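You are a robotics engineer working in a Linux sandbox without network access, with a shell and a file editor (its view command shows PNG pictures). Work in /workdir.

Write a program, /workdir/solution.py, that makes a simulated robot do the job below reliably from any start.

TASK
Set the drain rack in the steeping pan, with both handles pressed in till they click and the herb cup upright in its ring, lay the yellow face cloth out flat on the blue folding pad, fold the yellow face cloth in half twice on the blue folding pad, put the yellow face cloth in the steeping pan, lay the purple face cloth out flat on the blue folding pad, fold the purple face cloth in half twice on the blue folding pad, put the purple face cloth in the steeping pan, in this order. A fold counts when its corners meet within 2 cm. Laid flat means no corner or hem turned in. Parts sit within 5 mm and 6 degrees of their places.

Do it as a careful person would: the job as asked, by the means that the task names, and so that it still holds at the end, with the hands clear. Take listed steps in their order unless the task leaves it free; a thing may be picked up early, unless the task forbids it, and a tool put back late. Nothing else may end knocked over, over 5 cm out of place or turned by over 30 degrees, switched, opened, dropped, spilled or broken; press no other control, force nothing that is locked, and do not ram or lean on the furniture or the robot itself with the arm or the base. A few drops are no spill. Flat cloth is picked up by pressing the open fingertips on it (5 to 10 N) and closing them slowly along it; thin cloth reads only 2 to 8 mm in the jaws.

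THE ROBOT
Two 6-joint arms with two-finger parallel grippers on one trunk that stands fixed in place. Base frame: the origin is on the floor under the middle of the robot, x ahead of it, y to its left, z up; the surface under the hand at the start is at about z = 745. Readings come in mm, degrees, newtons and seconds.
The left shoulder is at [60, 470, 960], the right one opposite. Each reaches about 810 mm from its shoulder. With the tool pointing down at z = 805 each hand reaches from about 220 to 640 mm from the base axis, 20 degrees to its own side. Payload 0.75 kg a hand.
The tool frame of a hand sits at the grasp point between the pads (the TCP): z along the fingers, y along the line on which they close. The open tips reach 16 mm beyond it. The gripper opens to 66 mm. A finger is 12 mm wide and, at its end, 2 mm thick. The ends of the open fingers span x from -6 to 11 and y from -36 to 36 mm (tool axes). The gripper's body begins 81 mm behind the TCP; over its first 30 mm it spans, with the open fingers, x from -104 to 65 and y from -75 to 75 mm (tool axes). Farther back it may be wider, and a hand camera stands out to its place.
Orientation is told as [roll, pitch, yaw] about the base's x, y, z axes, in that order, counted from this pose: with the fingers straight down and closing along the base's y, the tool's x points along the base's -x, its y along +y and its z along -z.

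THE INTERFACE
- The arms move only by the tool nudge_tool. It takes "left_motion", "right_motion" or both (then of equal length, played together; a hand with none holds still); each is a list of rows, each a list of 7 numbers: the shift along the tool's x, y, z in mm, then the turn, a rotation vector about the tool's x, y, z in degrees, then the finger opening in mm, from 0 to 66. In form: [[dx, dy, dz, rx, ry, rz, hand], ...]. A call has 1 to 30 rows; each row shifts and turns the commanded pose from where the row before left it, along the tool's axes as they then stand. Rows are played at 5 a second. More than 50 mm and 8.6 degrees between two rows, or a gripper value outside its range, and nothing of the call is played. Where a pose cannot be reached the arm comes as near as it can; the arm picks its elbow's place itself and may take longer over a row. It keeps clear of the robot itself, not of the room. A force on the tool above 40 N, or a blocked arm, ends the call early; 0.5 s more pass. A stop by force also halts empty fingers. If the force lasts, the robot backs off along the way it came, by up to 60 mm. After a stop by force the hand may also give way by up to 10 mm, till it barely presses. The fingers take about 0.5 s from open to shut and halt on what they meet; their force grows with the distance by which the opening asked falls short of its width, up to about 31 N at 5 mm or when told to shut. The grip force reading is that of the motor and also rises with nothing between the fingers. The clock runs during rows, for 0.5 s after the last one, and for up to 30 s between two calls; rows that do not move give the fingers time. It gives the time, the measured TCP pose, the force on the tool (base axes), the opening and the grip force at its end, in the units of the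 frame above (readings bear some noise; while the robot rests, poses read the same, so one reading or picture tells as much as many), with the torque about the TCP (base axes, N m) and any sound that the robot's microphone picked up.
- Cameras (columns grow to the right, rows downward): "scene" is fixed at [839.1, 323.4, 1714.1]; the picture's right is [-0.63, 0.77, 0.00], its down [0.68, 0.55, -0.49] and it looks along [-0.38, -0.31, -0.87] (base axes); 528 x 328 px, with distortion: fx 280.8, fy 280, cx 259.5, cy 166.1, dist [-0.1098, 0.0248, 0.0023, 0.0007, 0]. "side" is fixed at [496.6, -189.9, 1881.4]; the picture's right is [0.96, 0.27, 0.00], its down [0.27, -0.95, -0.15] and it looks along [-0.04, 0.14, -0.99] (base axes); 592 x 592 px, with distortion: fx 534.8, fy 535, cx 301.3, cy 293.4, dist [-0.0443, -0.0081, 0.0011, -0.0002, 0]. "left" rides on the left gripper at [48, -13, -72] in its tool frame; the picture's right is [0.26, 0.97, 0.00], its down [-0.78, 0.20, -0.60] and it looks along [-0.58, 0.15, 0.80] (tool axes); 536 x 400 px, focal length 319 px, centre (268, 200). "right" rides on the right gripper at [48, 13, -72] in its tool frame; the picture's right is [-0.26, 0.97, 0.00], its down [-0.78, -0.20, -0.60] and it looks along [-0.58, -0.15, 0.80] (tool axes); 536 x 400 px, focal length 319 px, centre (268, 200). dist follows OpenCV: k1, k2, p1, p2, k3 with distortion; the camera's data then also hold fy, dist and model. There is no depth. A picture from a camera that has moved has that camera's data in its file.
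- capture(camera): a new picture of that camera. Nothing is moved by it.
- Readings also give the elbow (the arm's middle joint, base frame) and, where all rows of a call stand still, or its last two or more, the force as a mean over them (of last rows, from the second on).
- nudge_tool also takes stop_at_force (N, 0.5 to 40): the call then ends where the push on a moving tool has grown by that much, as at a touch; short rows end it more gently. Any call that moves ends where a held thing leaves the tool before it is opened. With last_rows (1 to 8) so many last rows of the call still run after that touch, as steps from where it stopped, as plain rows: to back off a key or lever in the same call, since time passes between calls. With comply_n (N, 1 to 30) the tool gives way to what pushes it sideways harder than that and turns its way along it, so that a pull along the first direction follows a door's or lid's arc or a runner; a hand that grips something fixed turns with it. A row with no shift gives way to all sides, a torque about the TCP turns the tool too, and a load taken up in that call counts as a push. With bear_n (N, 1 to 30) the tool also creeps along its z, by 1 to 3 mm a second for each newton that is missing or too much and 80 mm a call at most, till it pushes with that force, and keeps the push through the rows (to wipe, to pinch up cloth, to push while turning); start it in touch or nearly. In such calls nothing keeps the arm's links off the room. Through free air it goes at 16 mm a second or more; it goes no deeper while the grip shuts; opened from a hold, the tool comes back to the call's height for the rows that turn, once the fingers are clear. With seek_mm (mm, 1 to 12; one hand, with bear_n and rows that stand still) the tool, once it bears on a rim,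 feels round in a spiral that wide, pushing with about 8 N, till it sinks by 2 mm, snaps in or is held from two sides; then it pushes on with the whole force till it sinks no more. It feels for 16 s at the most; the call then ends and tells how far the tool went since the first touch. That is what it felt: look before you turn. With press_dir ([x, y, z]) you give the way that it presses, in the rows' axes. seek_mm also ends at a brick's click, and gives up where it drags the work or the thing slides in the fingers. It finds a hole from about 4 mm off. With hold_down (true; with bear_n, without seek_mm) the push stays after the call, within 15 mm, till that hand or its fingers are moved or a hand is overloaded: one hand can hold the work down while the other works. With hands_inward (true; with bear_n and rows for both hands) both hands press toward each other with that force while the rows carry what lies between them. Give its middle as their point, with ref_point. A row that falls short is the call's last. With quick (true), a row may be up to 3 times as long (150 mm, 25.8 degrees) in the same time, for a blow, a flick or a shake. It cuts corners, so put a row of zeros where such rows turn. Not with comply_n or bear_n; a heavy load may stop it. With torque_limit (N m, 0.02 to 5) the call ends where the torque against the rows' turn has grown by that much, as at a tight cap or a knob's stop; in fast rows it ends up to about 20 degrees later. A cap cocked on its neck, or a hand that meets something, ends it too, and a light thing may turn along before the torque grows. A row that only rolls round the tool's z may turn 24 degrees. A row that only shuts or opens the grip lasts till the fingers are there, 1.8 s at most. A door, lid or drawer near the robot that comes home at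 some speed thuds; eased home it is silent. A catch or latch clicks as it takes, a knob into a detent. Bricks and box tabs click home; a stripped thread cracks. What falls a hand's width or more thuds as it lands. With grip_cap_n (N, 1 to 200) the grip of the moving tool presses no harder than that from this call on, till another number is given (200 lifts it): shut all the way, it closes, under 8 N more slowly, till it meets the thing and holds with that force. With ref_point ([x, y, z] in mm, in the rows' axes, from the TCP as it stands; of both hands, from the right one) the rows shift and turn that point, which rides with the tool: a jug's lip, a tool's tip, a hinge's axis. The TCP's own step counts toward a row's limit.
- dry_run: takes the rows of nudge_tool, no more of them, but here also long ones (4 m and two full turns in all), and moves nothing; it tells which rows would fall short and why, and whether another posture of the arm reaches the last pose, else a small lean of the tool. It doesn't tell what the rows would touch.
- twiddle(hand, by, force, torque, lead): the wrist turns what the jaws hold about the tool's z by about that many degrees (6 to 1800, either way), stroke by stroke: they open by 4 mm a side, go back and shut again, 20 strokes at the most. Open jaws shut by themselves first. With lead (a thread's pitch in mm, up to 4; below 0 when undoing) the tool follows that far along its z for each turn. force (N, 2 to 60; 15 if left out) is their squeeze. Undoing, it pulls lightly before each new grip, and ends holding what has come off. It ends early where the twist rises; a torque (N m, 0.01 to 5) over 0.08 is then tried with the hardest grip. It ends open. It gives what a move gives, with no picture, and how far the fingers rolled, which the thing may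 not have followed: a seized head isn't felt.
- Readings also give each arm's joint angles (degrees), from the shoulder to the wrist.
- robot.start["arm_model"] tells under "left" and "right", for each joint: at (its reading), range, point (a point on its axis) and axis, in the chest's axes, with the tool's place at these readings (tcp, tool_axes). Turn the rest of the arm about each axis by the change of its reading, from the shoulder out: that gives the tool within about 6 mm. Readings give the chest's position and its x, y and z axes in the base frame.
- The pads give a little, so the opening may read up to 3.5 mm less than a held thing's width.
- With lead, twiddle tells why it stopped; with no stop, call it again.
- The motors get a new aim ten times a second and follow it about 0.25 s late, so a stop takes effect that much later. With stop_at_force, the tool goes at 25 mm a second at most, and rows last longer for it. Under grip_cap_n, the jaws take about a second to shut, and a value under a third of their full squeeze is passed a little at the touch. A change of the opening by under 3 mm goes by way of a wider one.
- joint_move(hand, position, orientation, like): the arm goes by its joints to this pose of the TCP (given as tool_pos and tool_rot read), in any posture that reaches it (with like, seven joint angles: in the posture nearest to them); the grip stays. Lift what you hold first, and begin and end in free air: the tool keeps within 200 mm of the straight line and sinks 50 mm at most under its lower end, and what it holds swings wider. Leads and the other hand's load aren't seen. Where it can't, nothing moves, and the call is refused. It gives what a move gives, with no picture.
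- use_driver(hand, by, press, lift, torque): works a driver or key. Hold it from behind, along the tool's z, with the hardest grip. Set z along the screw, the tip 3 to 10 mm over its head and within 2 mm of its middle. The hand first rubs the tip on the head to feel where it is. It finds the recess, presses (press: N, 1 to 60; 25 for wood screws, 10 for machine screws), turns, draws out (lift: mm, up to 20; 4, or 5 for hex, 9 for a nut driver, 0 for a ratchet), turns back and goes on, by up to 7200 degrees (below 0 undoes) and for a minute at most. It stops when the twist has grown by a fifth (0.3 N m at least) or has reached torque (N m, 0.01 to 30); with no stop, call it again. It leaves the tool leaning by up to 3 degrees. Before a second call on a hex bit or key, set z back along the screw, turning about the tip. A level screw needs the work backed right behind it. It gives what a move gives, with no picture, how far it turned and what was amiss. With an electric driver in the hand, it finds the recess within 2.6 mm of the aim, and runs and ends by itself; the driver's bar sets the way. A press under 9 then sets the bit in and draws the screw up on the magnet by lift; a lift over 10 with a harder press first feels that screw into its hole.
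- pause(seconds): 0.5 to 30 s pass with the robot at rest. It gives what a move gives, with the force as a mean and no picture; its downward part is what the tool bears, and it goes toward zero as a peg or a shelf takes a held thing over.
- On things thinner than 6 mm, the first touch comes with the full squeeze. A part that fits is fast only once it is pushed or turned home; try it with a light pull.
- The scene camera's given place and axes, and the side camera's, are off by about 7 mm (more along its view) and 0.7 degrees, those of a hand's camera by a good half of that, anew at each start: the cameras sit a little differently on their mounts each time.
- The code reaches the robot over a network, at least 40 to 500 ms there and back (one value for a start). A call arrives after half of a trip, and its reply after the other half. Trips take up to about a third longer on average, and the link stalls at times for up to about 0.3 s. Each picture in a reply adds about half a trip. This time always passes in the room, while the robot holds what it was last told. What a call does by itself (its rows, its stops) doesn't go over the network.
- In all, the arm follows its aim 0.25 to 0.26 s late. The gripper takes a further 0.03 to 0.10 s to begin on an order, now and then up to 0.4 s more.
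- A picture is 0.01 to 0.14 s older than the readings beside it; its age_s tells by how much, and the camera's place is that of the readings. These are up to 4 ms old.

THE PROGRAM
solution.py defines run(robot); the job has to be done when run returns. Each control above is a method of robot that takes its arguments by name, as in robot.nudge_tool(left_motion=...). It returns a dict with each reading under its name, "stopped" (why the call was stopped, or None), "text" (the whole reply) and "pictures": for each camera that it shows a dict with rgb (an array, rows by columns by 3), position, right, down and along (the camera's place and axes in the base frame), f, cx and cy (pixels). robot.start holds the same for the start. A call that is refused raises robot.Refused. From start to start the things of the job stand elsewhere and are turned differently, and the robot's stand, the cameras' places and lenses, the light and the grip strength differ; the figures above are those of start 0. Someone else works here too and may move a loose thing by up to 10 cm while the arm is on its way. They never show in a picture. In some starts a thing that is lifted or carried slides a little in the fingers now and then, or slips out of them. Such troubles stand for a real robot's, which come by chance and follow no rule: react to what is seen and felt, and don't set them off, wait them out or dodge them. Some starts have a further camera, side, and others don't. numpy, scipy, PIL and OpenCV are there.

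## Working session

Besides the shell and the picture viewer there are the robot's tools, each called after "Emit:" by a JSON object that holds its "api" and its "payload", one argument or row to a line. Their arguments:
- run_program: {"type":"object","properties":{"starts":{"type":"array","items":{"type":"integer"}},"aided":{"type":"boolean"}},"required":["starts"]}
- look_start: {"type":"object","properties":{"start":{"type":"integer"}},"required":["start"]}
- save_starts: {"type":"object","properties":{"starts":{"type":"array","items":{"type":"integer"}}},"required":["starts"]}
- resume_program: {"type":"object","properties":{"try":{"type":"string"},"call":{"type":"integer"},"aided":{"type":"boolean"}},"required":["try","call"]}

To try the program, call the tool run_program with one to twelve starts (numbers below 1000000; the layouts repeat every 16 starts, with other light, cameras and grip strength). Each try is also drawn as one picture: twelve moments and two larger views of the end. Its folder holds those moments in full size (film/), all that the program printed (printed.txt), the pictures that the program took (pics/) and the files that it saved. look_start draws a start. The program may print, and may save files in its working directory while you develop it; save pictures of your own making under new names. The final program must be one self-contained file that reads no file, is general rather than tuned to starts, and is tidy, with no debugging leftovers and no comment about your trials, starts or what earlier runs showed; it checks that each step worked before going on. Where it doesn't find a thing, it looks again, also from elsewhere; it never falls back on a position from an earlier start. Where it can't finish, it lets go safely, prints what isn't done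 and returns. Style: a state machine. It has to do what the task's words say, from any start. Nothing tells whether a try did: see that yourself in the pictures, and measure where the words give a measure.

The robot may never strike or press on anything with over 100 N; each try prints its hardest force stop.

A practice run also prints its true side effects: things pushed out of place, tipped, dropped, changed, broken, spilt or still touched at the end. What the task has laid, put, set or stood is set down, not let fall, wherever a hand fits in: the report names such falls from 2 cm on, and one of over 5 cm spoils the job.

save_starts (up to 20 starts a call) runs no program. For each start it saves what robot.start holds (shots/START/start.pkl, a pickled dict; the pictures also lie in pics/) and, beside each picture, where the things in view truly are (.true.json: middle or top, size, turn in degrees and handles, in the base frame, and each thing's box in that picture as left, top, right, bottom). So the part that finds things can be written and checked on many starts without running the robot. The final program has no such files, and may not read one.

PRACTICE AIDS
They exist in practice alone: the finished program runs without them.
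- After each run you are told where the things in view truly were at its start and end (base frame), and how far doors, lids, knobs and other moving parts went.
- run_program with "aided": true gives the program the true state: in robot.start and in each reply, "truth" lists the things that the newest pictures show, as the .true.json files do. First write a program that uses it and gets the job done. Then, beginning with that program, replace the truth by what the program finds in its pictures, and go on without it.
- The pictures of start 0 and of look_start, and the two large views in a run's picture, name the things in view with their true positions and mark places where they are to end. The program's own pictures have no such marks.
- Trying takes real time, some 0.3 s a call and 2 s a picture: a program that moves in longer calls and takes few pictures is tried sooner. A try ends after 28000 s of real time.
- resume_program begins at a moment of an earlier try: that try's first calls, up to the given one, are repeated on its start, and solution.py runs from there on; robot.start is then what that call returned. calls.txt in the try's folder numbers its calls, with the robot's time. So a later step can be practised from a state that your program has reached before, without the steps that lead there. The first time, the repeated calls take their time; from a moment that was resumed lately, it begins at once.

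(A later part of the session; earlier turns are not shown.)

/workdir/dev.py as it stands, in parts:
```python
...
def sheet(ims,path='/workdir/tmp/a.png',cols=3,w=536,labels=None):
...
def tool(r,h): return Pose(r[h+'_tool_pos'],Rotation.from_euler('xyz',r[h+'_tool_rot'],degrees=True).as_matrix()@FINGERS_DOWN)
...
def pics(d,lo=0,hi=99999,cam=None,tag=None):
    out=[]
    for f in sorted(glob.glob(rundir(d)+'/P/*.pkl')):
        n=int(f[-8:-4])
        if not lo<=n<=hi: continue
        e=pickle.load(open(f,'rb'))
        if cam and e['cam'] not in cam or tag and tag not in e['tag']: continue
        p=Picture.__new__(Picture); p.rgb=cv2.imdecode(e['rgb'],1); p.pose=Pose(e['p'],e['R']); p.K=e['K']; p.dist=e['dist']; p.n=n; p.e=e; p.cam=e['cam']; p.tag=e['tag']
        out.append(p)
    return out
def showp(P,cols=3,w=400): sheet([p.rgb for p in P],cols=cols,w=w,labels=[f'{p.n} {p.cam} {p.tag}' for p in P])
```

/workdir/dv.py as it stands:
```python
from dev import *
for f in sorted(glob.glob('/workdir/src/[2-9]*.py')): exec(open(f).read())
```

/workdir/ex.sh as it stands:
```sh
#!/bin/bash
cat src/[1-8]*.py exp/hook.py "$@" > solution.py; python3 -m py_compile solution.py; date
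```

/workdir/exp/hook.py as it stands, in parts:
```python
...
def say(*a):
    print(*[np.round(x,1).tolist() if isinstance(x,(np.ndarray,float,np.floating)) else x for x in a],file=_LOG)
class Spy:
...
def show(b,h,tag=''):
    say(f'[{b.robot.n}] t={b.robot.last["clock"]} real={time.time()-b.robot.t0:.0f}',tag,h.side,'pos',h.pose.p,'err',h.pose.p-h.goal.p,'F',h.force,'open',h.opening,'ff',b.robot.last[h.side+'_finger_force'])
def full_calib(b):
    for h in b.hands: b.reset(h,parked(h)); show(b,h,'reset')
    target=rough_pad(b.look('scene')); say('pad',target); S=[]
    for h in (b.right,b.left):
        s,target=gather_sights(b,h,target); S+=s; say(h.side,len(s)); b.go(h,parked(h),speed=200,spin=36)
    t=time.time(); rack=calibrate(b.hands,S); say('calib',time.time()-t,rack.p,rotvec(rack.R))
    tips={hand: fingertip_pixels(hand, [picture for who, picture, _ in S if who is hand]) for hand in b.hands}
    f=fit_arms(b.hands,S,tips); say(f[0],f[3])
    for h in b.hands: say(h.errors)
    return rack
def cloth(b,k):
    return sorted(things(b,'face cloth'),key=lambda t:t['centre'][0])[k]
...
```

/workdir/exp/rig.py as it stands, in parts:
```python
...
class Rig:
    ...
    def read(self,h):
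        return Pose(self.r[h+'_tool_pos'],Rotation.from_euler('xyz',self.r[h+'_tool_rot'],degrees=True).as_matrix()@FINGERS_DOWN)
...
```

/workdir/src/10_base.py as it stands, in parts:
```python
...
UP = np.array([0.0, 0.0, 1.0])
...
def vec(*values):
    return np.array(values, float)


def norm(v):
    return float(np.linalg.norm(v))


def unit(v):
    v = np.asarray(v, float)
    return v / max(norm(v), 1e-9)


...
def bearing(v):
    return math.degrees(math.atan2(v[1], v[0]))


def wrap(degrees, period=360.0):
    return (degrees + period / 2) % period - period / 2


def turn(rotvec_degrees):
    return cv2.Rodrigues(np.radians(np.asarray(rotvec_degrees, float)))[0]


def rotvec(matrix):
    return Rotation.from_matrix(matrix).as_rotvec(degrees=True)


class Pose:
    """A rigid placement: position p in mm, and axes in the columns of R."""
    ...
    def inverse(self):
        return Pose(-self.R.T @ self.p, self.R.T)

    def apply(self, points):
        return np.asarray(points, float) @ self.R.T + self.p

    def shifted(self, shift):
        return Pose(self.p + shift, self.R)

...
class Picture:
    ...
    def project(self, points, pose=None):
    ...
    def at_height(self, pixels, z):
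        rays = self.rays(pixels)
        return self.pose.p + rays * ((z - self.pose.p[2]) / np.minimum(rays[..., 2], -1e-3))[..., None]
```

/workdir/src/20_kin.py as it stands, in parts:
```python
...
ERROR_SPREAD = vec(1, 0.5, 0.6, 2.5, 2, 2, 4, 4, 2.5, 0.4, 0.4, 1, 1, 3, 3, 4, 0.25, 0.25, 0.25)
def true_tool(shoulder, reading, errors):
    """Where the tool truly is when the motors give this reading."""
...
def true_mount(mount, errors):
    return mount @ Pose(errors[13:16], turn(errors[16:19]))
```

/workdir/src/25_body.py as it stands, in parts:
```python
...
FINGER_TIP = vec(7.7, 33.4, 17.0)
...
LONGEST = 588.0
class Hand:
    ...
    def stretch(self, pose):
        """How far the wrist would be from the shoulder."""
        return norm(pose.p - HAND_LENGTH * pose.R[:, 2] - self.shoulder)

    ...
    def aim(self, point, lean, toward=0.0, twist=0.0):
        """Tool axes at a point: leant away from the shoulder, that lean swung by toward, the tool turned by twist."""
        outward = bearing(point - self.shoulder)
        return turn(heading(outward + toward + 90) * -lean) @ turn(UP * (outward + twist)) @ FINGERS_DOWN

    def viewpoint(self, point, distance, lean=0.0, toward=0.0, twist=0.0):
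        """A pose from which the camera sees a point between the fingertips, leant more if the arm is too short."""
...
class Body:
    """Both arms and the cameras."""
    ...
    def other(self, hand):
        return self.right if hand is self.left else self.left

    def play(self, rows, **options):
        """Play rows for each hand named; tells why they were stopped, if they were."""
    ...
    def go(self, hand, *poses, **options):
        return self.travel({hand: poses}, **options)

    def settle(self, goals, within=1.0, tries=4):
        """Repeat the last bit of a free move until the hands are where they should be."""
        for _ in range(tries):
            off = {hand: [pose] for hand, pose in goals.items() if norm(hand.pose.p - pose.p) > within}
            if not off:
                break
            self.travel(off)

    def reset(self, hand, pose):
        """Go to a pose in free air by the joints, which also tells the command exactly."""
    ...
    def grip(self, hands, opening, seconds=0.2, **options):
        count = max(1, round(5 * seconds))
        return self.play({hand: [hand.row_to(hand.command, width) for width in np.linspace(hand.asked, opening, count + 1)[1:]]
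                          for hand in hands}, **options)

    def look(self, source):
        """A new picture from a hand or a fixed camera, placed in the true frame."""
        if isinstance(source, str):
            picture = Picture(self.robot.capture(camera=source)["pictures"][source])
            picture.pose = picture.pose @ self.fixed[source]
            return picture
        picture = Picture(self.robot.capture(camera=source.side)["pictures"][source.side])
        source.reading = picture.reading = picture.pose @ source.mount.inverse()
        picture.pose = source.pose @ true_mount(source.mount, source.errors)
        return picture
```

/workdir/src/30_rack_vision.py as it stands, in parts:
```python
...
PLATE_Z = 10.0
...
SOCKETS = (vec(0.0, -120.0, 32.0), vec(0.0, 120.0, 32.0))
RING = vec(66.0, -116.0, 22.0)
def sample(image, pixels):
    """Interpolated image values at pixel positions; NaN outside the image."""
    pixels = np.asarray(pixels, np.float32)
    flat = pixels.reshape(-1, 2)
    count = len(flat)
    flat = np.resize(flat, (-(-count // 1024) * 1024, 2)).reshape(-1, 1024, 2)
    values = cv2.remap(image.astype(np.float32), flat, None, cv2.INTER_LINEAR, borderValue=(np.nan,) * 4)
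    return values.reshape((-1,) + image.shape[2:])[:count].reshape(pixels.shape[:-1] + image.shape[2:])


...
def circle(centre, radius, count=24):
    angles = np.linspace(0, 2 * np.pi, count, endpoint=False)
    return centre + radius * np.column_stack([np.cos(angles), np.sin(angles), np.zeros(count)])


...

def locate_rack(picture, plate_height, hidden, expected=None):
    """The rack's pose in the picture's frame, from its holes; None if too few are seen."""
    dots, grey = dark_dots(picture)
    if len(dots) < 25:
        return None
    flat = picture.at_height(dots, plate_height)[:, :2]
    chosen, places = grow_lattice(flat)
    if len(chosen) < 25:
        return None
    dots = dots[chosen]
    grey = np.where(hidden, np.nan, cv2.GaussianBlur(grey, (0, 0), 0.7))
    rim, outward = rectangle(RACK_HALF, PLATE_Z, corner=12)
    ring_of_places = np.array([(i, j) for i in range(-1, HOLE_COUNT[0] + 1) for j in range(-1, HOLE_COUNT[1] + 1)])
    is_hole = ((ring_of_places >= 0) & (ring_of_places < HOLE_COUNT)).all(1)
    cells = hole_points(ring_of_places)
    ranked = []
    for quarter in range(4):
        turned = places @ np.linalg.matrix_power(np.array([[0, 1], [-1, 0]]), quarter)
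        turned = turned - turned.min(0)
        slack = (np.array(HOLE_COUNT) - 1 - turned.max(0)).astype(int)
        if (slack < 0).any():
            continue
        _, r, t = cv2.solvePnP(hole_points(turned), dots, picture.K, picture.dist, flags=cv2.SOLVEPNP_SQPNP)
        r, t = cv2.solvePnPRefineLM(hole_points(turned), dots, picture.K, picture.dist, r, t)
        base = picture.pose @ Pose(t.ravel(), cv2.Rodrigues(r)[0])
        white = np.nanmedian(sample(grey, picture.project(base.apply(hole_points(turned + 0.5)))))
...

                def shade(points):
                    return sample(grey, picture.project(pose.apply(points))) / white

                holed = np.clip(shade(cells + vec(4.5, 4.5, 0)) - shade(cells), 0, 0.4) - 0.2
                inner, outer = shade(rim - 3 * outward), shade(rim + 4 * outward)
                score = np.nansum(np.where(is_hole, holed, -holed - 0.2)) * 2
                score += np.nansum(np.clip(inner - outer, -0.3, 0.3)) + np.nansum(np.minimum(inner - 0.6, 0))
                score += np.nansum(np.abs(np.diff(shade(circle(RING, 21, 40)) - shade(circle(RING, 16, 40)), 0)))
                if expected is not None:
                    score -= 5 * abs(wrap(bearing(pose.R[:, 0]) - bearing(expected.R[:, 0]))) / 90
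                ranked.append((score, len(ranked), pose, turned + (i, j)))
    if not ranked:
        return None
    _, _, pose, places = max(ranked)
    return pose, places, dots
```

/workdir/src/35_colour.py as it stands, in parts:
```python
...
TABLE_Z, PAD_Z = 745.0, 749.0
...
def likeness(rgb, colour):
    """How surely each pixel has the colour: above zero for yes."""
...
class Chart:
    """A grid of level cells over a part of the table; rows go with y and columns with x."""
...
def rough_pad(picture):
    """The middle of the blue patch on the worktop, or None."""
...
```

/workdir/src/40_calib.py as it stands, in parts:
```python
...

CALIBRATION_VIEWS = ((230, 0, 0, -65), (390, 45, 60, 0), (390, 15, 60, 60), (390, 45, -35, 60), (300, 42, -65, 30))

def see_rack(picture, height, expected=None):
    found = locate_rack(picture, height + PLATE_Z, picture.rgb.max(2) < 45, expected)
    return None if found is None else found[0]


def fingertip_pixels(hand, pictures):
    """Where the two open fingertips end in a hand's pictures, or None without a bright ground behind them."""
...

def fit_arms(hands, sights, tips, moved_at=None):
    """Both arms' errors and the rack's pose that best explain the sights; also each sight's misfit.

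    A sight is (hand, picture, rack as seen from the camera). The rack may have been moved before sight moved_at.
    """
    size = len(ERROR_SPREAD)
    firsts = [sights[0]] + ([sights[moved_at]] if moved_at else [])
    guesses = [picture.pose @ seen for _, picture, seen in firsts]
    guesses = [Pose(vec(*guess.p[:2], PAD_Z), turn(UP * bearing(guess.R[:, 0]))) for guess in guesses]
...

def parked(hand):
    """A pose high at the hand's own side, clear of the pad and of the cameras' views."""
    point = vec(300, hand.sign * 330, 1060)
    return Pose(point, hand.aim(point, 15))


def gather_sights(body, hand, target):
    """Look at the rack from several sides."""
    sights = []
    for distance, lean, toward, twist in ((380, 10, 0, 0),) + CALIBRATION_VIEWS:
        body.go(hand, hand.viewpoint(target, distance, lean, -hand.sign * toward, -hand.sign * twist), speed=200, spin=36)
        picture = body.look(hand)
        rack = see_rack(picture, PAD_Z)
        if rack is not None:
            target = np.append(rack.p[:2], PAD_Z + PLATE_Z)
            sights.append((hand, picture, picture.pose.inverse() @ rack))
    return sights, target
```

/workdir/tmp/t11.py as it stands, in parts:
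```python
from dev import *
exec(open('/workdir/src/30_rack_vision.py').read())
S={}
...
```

View /workdir/tmp/a.png

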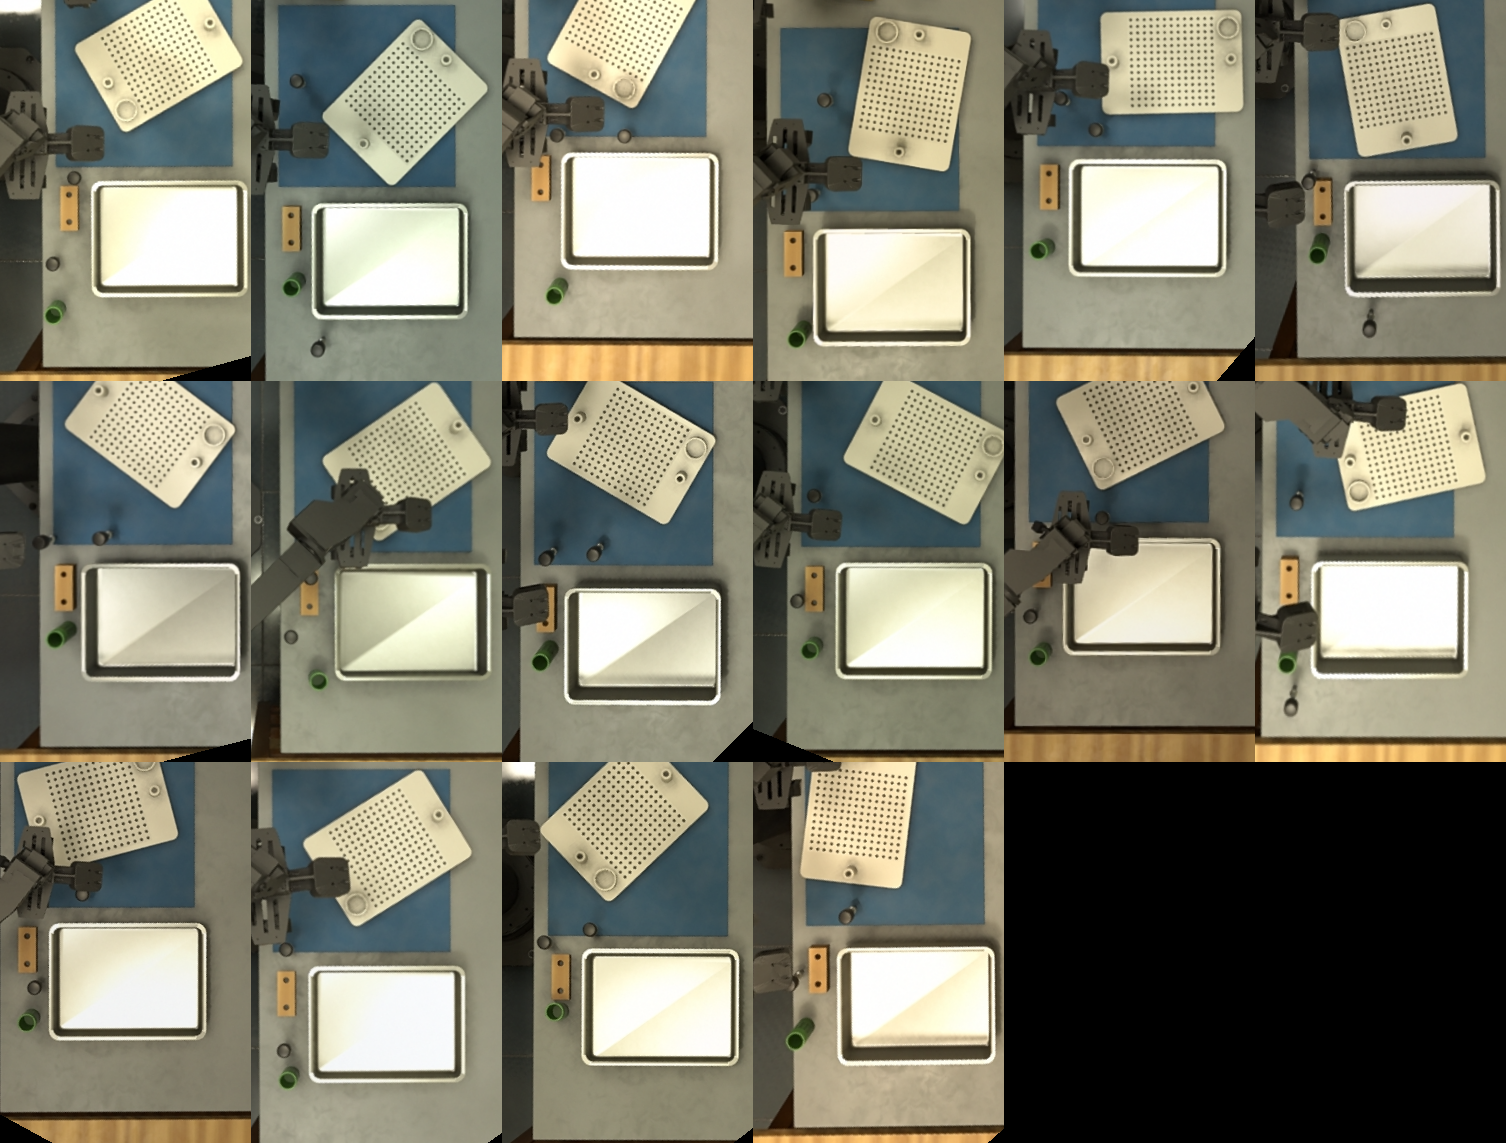

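```bash
cd /workdir && python3 - <<'E'
import re
p='src/30_rack_vision.py'; s=open(p).read()
s=s.replace("cv2.remap(image.astype(np.float32), flat","cv2.remap(np.asarray(image, np.float32), flat")
s=s.replace("""                score += np.nansum(np.abs(np.diff(shade(circle(RING, 21, 40)) - shade(circle(RING, 16, 40)), 0)))
                if expected is not None:
                    score -= 5 * abs(wrap(bearing(pose.R[:, 0]) - bearing(expected.R[:, 0]))) / 90
                ranked.append((score, len(ranked), pose, turned + (i, j)))
    if not ranked:
        return None
    _, _, pose, places = max(ranked)
    return pose, places, dots
""","""                ranked.append((score, len(ranked), pose))
    return max(ranked)[2] if ranked else None


HALF_TURN = Pose(np.zeros(3), turn(180 * UP))


def turned_like(rack, other):
    \"\"\"Of the two poses that the rack's holes allow, the one nearer to another.\"\"\"
    return rack if rack.R[:, 0] @ other.R[:, 0] > 0 else rack @ HALF_TURN


def ring_relief(picture, rack):
    \"\"\"How much shading there is where the rack would have its ring; NaN if that place is hidden.\"\"\"
    grey = picture.rgb[..., :2].mean(2)
    spots = np.vstack([circle(RING - UP * drop, radius) for radius in (12, 16, 20) for drop in (0, 6)])
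    shades = sample(grey, picture.project(rack.apply(spots)))
    if np.isnan(shades).any() or shades.min() < 45:
        return np.nan
    return float(shades.std() / shades.mean())
""")
s=s.replace("def locate_rack(picture, plate_height, hidden, expected=None):","def locate_rack(picture, height):")
s=s.replace('''"""The rack's pose in the picture's frame, from its holes; None if too few are seen."""''','''"""The pose of the rack, standing at about this height, from its holes; None if too few are seen."""''')
s=s.replace("picture.at_height(dots, plate_height)","picture.at_height(dots, height + PLATE_Z)")
s=s.replace("grey = np.where(hidden, np.nan,","grey = np.where(picture.rgb.max(2) < 45, np.nan,")
s=s.replace("    for quarter in range(4):\n        turned","    for quarter in range(2):\n        turned")
open(p,'w').write(s)
p='src/40_calib.py'; s=open(p).read()
s=re.sub(r"def see_rack.*?\n\n\n","",s,1,flags=re.S)
a=s.index("def fit_arms"); b=s.index("def parked")
s=s[:a]+'''def fit_arms(hands, sights, tips):
    """Both arms' errors that best explain the sights, and the misfit that is left.

    A sight is (hand, picture, rack as seen from the camera, number of the rack's place).
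    """
    size = len(ERROR_SPREAD)
    guesses = {}
    for _, picture, seen, place in sights:
        guess = picture.pose @ seen
        guesses.setdefault(place, Pose(vec(*guess.p[:2], PAD_Z), turn(UP * bearing(guess.R[:, 0]))))
    both_tips = FINGER_TIP * np.array([[1, -1, 1], [1, 1, 1]])
    known = {}

    def racks_seen(hand, errors):
        key = (hand.side, errors.tobytes())
        if key not in known:
            mount = true_mount(hand.mount, errors)
            known[key] = {index: true_tool(hand.shoulder, picture.reading, errors) @ mount @ seen
                          for index, (who, picture, seen, _) in enumerate(sights) if who is hand}
        return known[key]

    def misfits(x):
        errors = dict(zip(hands, x[:2 * size].reshape(2, size)))
        changes = x[2 * size:].reshape(-1, 6)
        racks = {place: guess @ Pose(change[:3], turn(change[3:])) for (place, guess), change in zip(guesses.items(), changes)}
        found = [racks_seen(hand, errors[hand])[index] for index, (hand, *_) in enumerate(sights)]
        wanted = [racks[sight[3]] for sight in sights]
        parts = [np.array([a.p - b.p for a, b in zip(found, wanted)]) / 0.4,
                 rotvec(np.array([a.R @ b.R.T for a, b in zip(found, wanted)])) / 0.1,
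                 changes / vec(200, 200, 0.7, 0.3, 0.3, 30)]
        parts += [(sights[0][1].project(both_tips, true_mount(hand.mount, errors[hand])) - pixels) / 1.5
                  for hand, pixels in tips.items()]
        parts += [errors[hand] / ERROR_SPREAD for hand in hands]
        return np.concatenate([part.ravel() for part in parts])

    start = np.zeros(2 * size + 6 * len(guesses))
    fit = least_squares(misfits, start, method="lm", max_nfev=6 * (len(start) + 1), ftol=1e-3)
    misses = np.linalg.norm(fit.fun[:6 * len(sights)].reshape(2, -1, 3), axis=(0, 2))
    return 2 * fit.cost, dict(zip(hands, fit.x[:2 * size].reshape(2, size))), misses


def calibrate(hands, sights):
    """Set the arms' errors from sights of the rack, which may have been moved once; False if they don't agree."""
    tips = {hand: fingertip_pixels(hand, [picture for who, picture, _ in sights if who is hand]) for hand in hands}
    tips = {hand: pixels for hand, pixels in tips.items() if pixels is not None}
    best = fit_arms(hands, [sight + (0,) for sight in sights], tips)
    if best[0] > 250:
        worst = int(np.argmax(best[2]))
        trials = [[sight + (0,) for index, sight in enumerate(sights) if index != worst]]
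        trials += [[sight + (index >= moved,) for index, sight in enumerate(sights)] for moved in range(1, len(sights))]
        for trial in trials:
            best = min(best, fit_arms(hands, trial, tips), key=lambda fit: fit[0])
            if best[0] < 150:
                break
    if best[0] > 600:
        return False
    for hand in hands:
        hand.errors = best[1][hand]
    for hand, picture, _ in sights:
        picture.pose = true_tool(hand.shoulder, picture.reading, hand.errors) @ true_mount(hand.mount, hand.errors)
    return True


'''+s[b:]
a=s.index("def gather_sights")
s=s[:a]+'''def gather_sights(body, hand, rack):
    """Look at the rack from several sides; gives the sights and the rack's last pose."""
    sights = []
    for distance, lean, toward, twist in CALIBRATION_VIEWS:
        target = vec(*rack.p[:2], PAD_Z + PLATE_Z)
        body.go(hand, hand.viewpoint(target, distance, lean, -hand.sign * toward, -hand.sign * twist), speed=200, spin=36)
        picture = body.look(hand)
        seen = locate_rack(picture, PAD_Z)
        if seen is not None:
            rack = turned_like(seen, rack)
            sights.append((hand, picture, picture.pose.inverse() @ rack))
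    return sights, rack
'''
s=s.replace("CALIBRATION_VIEWS = ((230,","CALIBRATION_VIEWS = ((380, 10, 0, 0), (230,")
open(p,'w').write(s)
p='exp/hook.py'; s=open(p).read()
a=s.index("def full_calib"); b=s.index("def cloth(")
s=s[:a]+'''def full_calib(b):
    for h in b.hands: b.reset(h,parked(h))
    rack=Pose(rough_pad(b.look('scene')),np.eye(3)); S=[]
    for h in (b.right,b.left):
        s,rack=gather_sights(b,h,rack); S+=s; b.go(h,parked(h),speed=200,spin=36)
    t=time.time(); ok=calibrate(b.hands,S); rack=S[-1][1].pose@S[-1][2]; say('calib',ok,len(S),time.time()-t,rack.p,rotvec(rack.R))
    rel=np.array([[ring_relief(p,p.pose@r),ring_relief(p,p.pose@r@HALF_TURN)] for _,p,r in S]); say((rel*100).round().T)
    for h in b.hands: say(h.errors)
    b.sights=S
    return rack if np.nanmedian(rel[:,0])>np.nanmedian(rel[:,1]) else rack@HALF_TURN
'''+s[b:]
open(p,'w').write(s)
E
cat > src/45_parts.py <<'E'


# ---------------------------------------------------------------- seeing the handles, the cup and the pan

HANDLE_LENGTH, CUP_HEIGHT = 67.0, 58.0
KNOB = ((0.0, 12.0), (-2.0, 14.0), (-17.0, 14.0))
CUP = ((0.0, 18.0), (-CUP_HEIGHT, 18.0))
FINGER_OUTLINE = np.array([(x, y + flare, z) for x in (-8, 13) for y, z, flare in
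                           ((-1, 19, 0), (4, 19, 0), (-1, -55, 0), (4, -55, 62))])


def finger_mask(picture):
    """The pixels of a hand's picture that its own fingers cover."""
    mask = np.zeros(picture.rgb.shape[:2], np.uint8)
    for side in (-1, 1):
        points = picture.tool.apply((FINGER_OUTLINE + vec(0, picture.opening / 2, 0)) * (1, side, 1))
        cv2.fillConvexPoly(mask, cv2.convexHull(np.clip(picture.project(points), -3000, 3000).astype(np.int32)), 1)
    return mask > 0


def darkness(picture):
    return -np.log(cv2.GaussianBlur(picture.rgb.max(2).astype(np.float32), (0, 0), 0.7) + 8)


def greenness(picture):
    return 0.3 * likeness(cv2.GaussianBlur(picture.rgb, (0, 0), 0.7), "green")


def outline(picture, points, count=32):
    """Pixels round the convex outline of these points, and the outward normals there."""
    normals = circle(np.zeros(3), 1, count)[:, :2]
    pixels = picture.project(points)
    return pixels[np.argmax(pixels @ normals.T, 0)], normals


def fit_upright(picture, field, profile, top, reach, axis=UP):
    """Where near this place the top of a round thing is, and how clearly its outline shows there."""
    field = np.where(finger_mask(picture), np.nan, field(picture))
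    across = unit(np.cross(axis, vec(1, 0, 0)))
    frame = Pose(np.zeros(3), np.column_stack([np.cross(across, axis), across, axis]))
    shape = frame.apply(np.vstack([circle(UP * z, radius, 48) for z, radius in profile]))
    scale = picture.K[0, 0] / norm(top - picture.pose.p)
    for span, step, gap in ((reach, 1.5, 2.2), (3.0, 0.5, 1.2), (0.8, 0.2, 0.8)):
        shifts = frame.apply(Chart(vec(0, 0), span, step).points(0).reshape(-1, 3))
        pixels, normals = outline(picture, top + shape)
        pixels = pixels + (picture.project(top + shifts) - picture.project(top))[:, None]
        gap = max(gap * scale, 1.3) * normals
        contrast = sample(field, pixels - gap) - sample(field, pixels + gap)
        scores = np.nan_to_num(np.tanh(contrast / 0.4)).mean(1)
        top = top + shifts[np.argmax(scores)]
    return top, float(scores.max())
E
python3 - <<'E'
p='/workdir/src/25_body.py'; s=open(p).read()
s=s.replace("        picture.pose = source.pose @ true_mount(source.mount, source.errors)\n","        picture.tool, picture.opening = source.pose, source.opening\n        picture.pose = picture.tool @ true_mount(source.mount, source.errors)\n")
open(p,'w').write(s)
p='/workdir/src/40_calib.py'; s=open(p).read()
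s=s.replace("        picture.pose = true_tool(hand.shoulder, picture.reading, hand.errors) @ true_mount(hand.mount, hand.errors)\n","        picture.tool = true_tool(hand.shoulder, picture.reading, hand.errors)\n        picture.pose = picture.tool @ true_mount(hand.mount, hand.errors)\n")
open(p,'w').write(s)
p='/workdir/dev.py'; s=open(p).read()
s=s.replace("        out.append(p)\n","        if p.cam in e['hands']: h=e['hands'][p.cam]; p.tool=Pose(h['p'],h['R']); p.opening=h['opening']\n        out.append(p)\n")
open(p,'w').write(s)
E
cat > tmp/t16.py <<'E'
from dv import *
P=pics(0,cam=('left','right')); P=[P[1],P[8],P[-1],P[-2],P[-3],P[-4]]
ims=[]
for p in P:
    m=finger_mask(p); im=(255*(p.rgb/255.)**0.6).astype(np.uint8); cv2.drawContours(im,cv2.findContours(m.astype(np.uint8),0,1)[0],-1,(255,0,0),1); ims.append(im)
sheet(ims,w=400)
E
timeout 60 ./py tmp/t16.py
```

```text
<stdin>:40: DeprecationWarning: 'count' is passed as positional argument
```

View /workdir/tmp/a.png

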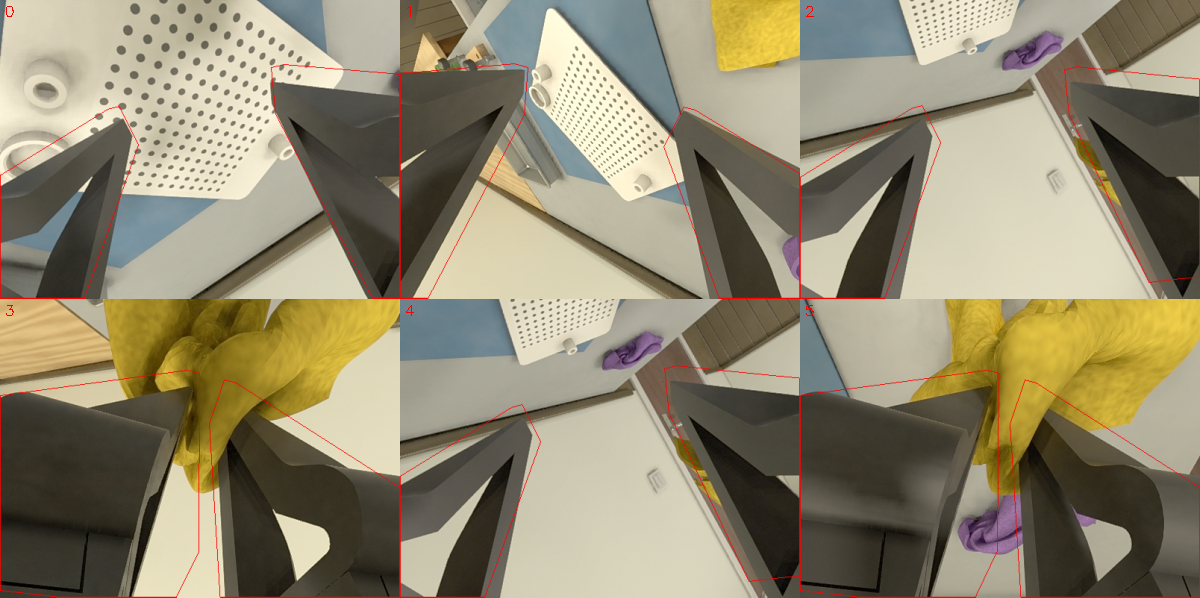

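```bash
cd /workdir && cat > exp/e4.py <<'E'
def run(robot):
    b=Body(Spy(robot)); rack=full_calib(b); L,R=b.left,b.right
    b.look('side'); T0=b.robot.truth; b.look('scene'); T0=T0+b.robot.truth
    b.tag='survey'
    for x,y in ((330,-500),(330,-330),(350,-170),(370,0),(520,-200),(520,-500)):
        b.go(R,R.viewpoint(vec(x,y,790),340,-10),speed=200,spin=36); b.look(R); T0=T0+b.robot.truth
    b.tag=''
    socket=min((rack.apply(s) for s in SOCKETS),key=lambda s:norm(s-R.shoulder))
    hs=[t for t in T0 if t['name']=='lifting handle']; t=max(hs,key=lambda t:t['centre'][1])
    top=vec(*t['centre'][:2],t['foot_top_z'][1])
    lean=0
    while R.stretch(Pose(socket+UP*90,R.aim(socket,lean)))>LONGEST-8: lean+=1
    say('socket',socket,'lean',lean,'handle',top)
    A=R.aim(top,lean)
    for d in (200,130):
        b.go(R,R.viewpoint(top,d,lean if d<150 else -15)); p=b.look(R,'knob'); top,s=fit_upright(p,darkness,KNOB,top,14); say('knob',top,s)
    g=Pose(top-UP*6,A)
    b.go(R,g.shifted(UP*30)); b.settle({R:g.shifted(UP*30)}); show(b,R,'above'); p=b.look(R,'knob'); top,s=fit_upright(p,darkness,KNOB,top,5); say('knob',top,s)
    g=Pose(top-UP*6,A)
    b.go(R,g,speed=60); show(b,R,'at'); b.settle({R:g}); show(b,R,'at'); b.look(R,'at')
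    b.grip([R],0,1.0); show(b,R,'gripped'); b.look(R,'gripped')
    held=R.pose.inverse()@Pose(top,np.eye(3)); held.p[1]=0; say('held',held.p)
    b.go(R,R.pose.shifted(UP*70),speed=100); b.look(R,'lifted')
    W=turn(UP*(bearing(socket-R.shoulder)-bearing(top-R.shoulder)))
    over=lambda z:Pose(socket+UP*(HANDLE_LENGTH+z),W)@held.inverse()
    b.go(R,over(45)); p=b.look(R,'over'); r=locate_rack(p,PAD_Z)
    if r is not None: say('rack moved',turned_like(r,rack).p-rack.p)
    b.go(R,over(6),speed=60); show(b,R,'over'); b.settle({R:over(6)}); show(b,R,'over'); b.look(R,'over'); b.look('side'); say([t for t in b.robot.truth if t['name'] in('lifting handle','drain rack')])
    for z in (0,-5,-10,-15,-20,-25,-30,-35):
        st=b.go(R,over(z),speed=25,free=False,ease=False); show(b,R,f'z{z} depth {(R.pose@held).p-socket-UP*HANDLE_LENGTH}')
        if 'click' in b.heard or st: break
    b.look(R,'in'); b.look('side'); say([t for t in b.robot.truth if t['name'] in('lifting handle','drain rack')])
    if 'click' not in b.heard:
        d=R.pose.R.T@-UP
        b.play({R:[[0,0,0,0,0,0,0]]*10},bear_n=20,seek_mm=5,press_dir=d.tolist()); R.command=R.reading; show(b,R,f'seek depth {(R.pose@held).p-socket-UP*HANDLE_LENGTH}')
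        b.look(R,'in'); b.look('side'); say([t for t in b.robot.truth if t['name'] in('lifting handle','drain rack')])
    g=R.pose; say('closing to long axis',wrap(bearing(g.R[:,1])-bearing(rack.R[:,1]),180))
    for z in (30,80):
        b.go(R,g.shifted(UP*z),speed=60,free=False); show(b,R,'lift'); b.look(R,'lift'); b.look('scene','lift'); say([t for t in b.robot.truth if t['name'] in('lifting handle','drain rack')])
    b.grip([R],0,3);b.look('scene','lift'); say([t for t in b.robot.truth if t['name'] in('drain rack',)])
    b.go(R,g,speed=60,free=False); b.grip([R],50,0.6); b.go(R,g.shifted(UP*80))
E
./ex.sh exp/e4.py
```

```text
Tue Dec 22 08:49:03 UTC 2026
```

Emit:
{"api": "run_program", "payload": {
  "starts": [0,1,5,8],
  "aided": true
}}

```text
start 0: the program ran to its end; ended at 157 s after 89 calls; force stops 0; side effects: none; picture: runs/007_start0/film.png
truly, at the start (base frame, mm): drain rack middle [526.0, 46.0, 765.0], turned -60.0 degrees; herb cup middle [312.0, -481.0, 774.0], turned 107.0 degrees; lifting handle middle [356.0, -207.0, 778.0], turned 152.0 degrees; lifting handle middle [312.0, -378.0, 778.0], turned 94.0 degrees; face cloth middle [409.0, 358.0, 769.0], its own corners [[385.0, 430.0, 748.0], [337.0, 342.0, 749.0], [484.0, 290.0, 748.0], [389.0, 449.0, 789.0]], 25% lying open; blue folding pad top [495.0, 5.0, 749.0], turned 90.0 degrees; pan top [545.0, -330.0, 749.0], turned -90.0 degrees; face cloth middle [676.0, 386.0, 767.0], its own corners [[699.0, 387.0, 748.0], [670.0, 303.0, 784.0], [753.0, 466.0, 748.0], [652.0, 498.0, 748.0]], 33% lying open; steeping pan middle [545.0, -330.0, 770.0], turned -90.0 degrees
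truly, at the end (base frame, mm): drain rack middle [526.0, 31.0, 765.0], turned -56.0 degrees; herb cup middle [312.0, -481.0, 774.0], turned 107.0 degrees; lifting handle middle [427.0, -36.0, 797.0], turned 154.0 degrees; lifting handle middle [312.0, -378.0, 778.0], turned 94.0 degrees; face cloth middle [409.0, 358.0, 769.0], its own corners [[385.0, 430.0, 748.0], [337.0, 342.0, 749.0], [484.0, 290.0, 748.0], [389.0, 449.0, 789.0]], 25% lying open; blue folding pad top [495.0, 5.0, 749.0], turned 90.0 degrees; pan top [545.0, -330.0, 749.0], turned -90.0 degrees; face cloth middle [676.0, 386.0, 767.0], its own corners [[699.0, 387.0, 748.0], [670.0, 303.0, 784.0], [753.0, 466.0, 748.0], [652.0, 498.0, 748.0]], 33% lying open; steeping pan middle [545.0, -330.0, 770.0], turned -90.0 degrees

start 1: the program ran to its end; ended at 135 s after 89 calls; force stops 0; side effects: none; picture: runs/007_start1/film.png
truly, at the start (base frame, mm): drain rack middle [525.0, -59.0, 765.0], turned 135.0 degrees; herb cup middle [299.0, -431.0, 774.0], turned -85.0 degrees; lifting handle middle [352.0, -553.0, 778.0], turned 76.0 degrees; lifting handle middle [313.0, -21.0, 782.0], turned -112.0 degrees; face cloth middle [333.0, 266.0, 768.0], its own corners [[323.0, 336.0, 748.0], [282.0, 244.0, 748.0], [408.0, 188.0, 748.0], [339.0, 369.0, 763.0]], 25% lying open; blue folding pad top [445.0, -45.0, 749.0], turned 90.0 degrees; pan top [495.0, -380.0, 749.0], turned -90.0 degrees; face cloth middle [550.0, 310.0, 767.0], its own corners [[584.0, 310.0, 749.0], [512.0, 231.0, 748.0], [556.0, 407.0, 777.0], [545.0, 449.0, 751.0]], 26% lying open; steeping pan middle [495.0, -380.0, 770.0], turned -90.0 degrees
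truly, at the end (base frame, mm): drain rack middle [517.0, -58.0, 765.0], turned 136.0 degrees; herb cup middle [299.0, -431.0, 774.0], turned -85.0 degrees; lifting handle middle [352.0, -553.0, 778.0], turned 76.0 degrees; lifting handle middle [434.0, -144.0, 797.0], turned -130.0 degrees; face cloth middle [333.0, 266.0, 768.0], its own corners [[323.0, 336.0, 748.0], [282.0, 244.0, 748.0], [408.0, 188.0, 748.0], [339.0, 369.0, 763.0]], 25% lying open; blue folding pad top [445.0, -45.0, 749.0], turned 90.0 degrees; pan top [495.0, -380.0, 749.0], turned -90.0 degrees; face cloth middle [550.0, 310.0, 767.0], its own corners [[584.0, 310.0, 749.0], [512.0, 231.0, 748.0], [556.0, 407.0, 777.0], [545.0, 449.0, 751.0]], 26% lying open; steeping pan middle [495.0, -380.0, 770.0], turned -90.0 degrees

start 5: the program ran to its end; ended at 128 s after 89 calls; force stops 0; side effects: none; picture: runs/007_start5/film.png
truly, at the start (base frame, mm): drain rack middle [495.0, -19.0, 765.0], turned -170.0 degrees; herb cup middle [335.0, -359.0, 774.0], turned 25.0 degrees; lifting handle middle [438.0, -505.0, 778.0], turned -41.0 degrees; lifting handle middle [319.0, -211.0, 778.0], turned 40.0 degrees; face cloth middle [377.0, 390.0, 770.0], its own corners [[334.0, 445.0, 748.0], [365.0, 339.0, 748.0], [476.0, 351.0, 751.0], [317.0, 459.0, 752.0]], 26% lying open; blue folding pad top [495.0, 5.0, 749.0], turned 90.0 degrees; pan top [545.0, -330.0, 749.0], turned -90.0 degrees; face cloth middle [692.0, 393.0, 765.0], its own corners [[720.0, 381.0, 748.0], [682.0, 299.0, 784.0], [776.0, 481.0, 748.0], [682.0, 503.0, 748.0]], 34% lying open
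truly, at the end (base frame, mm): drain rack middle [491.0, -20.0, 765.0], turned -171.0 degrees; herb cup middle [335.0, -359.0, 774.0], turned 25.0 degrees; lifting handle middle [438.0, -505.0, 778.0], turned -41.0 degrees; lifting handle middle [509.0, -138.0, 797.0], turned 29.0 degrees; face cloth middle [377.0, 390.0, 770.0], its own corners [[334.0, 445.0, 748.0], [365.0, 339.0, 748.0], [476.0, 351.0, 751.0], [317.0, 459.0, 752.0]], 26% lying open; blue folding pad top [495.0, 5.0, 749.0], turned 90.0 degrees; pan top [545.0, -330.0, 749.0], turned -90.0 degrees; face cloth middle [692.0, 393.0, 765.0], its own corners [[720.0, 381.0, 748.0], [682.0, 299.0, 784.0], [776.0, 481.0, 748.0], [682.0, 503.0, 748.0]], 34% lying open; steeping pan middle [545.0, -330.0, 770.0], turned -90.0 degrees

start 8: the program ran to its end; ended at 122 s after 93 calls; force stops 0; side effects: none; picture: runs/007_start8/film.png
truly, at the start (base frame, mm): drain rack middle [463.0, 12.0, 765.0], turned 60.0 degrees; herb cup middle [293.0, -409.0, 774.0], turned 89.0 degrees; lifting handle middle [401.0, -191.0, 782.0], turned -95.0 degrees; lifting handle middle [306.0, -200.0, 782.0], turned -43.0 degrees; face cloth middle [339.0, 313.0, 770.0], its own corners [[289.0, 364.0, 748.0], [301.0, 255.0, 748.0], [436.0, 289.0, 748.0], [285.0, 394.0, 771.0]], 26% lying open; blue folding pad top [445.0, -45.0, 749.0], turned 90.0 degrees; pan top [495.0, -380.0, 749.0], turned -90.0 degrees; face cloth middle [634.0, 342.0, 767.0], its own corners [[657.0, 325.0, 748.0], [570.0, 283.0, 753.0], [753.0, 373.0, 748.0], [680.0, 447.0, 748.0]], 32% lying open; steeping pan middle [495.0, -380.0, 770.0], turned -90.0 degrees
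truly, at the end (base frame, mm): drain rack middle [463.0, 16.0, 765.0], turned 61.0 degrees; herb cup middle [293.0, -409.0, 774.0], turned 89.0 degrees; lifting handle middle [359.0, 75.0, 797.0], turned -67.0 degrees; lifting handle middle [306.0, -200.0, 782.0], turned -43.0 degrees; face cloth middle [339.0, 313.0, 770.0], its own corners [[289.0, 364.0, 748.0], [301.0, 255.0, 748.0], [436.0, 289.0, 748.0], [285.0, 394.0, 771.0]], 26% lying open; blue folding pad top [445.0, -45.0, 749.0], turned 90.0 degrees; pan top [495.0, -380.0, 749.0], turned -90.0 degrees; face cloth middle [634.0, 342.0, 767.0], its own corners [[657.0, 325.0, 748.0], [570.0, 283.0, 753.0], [753.0, 373.0, 748.0], [680.0, 447.0, 748.0]], 32% lying open
```

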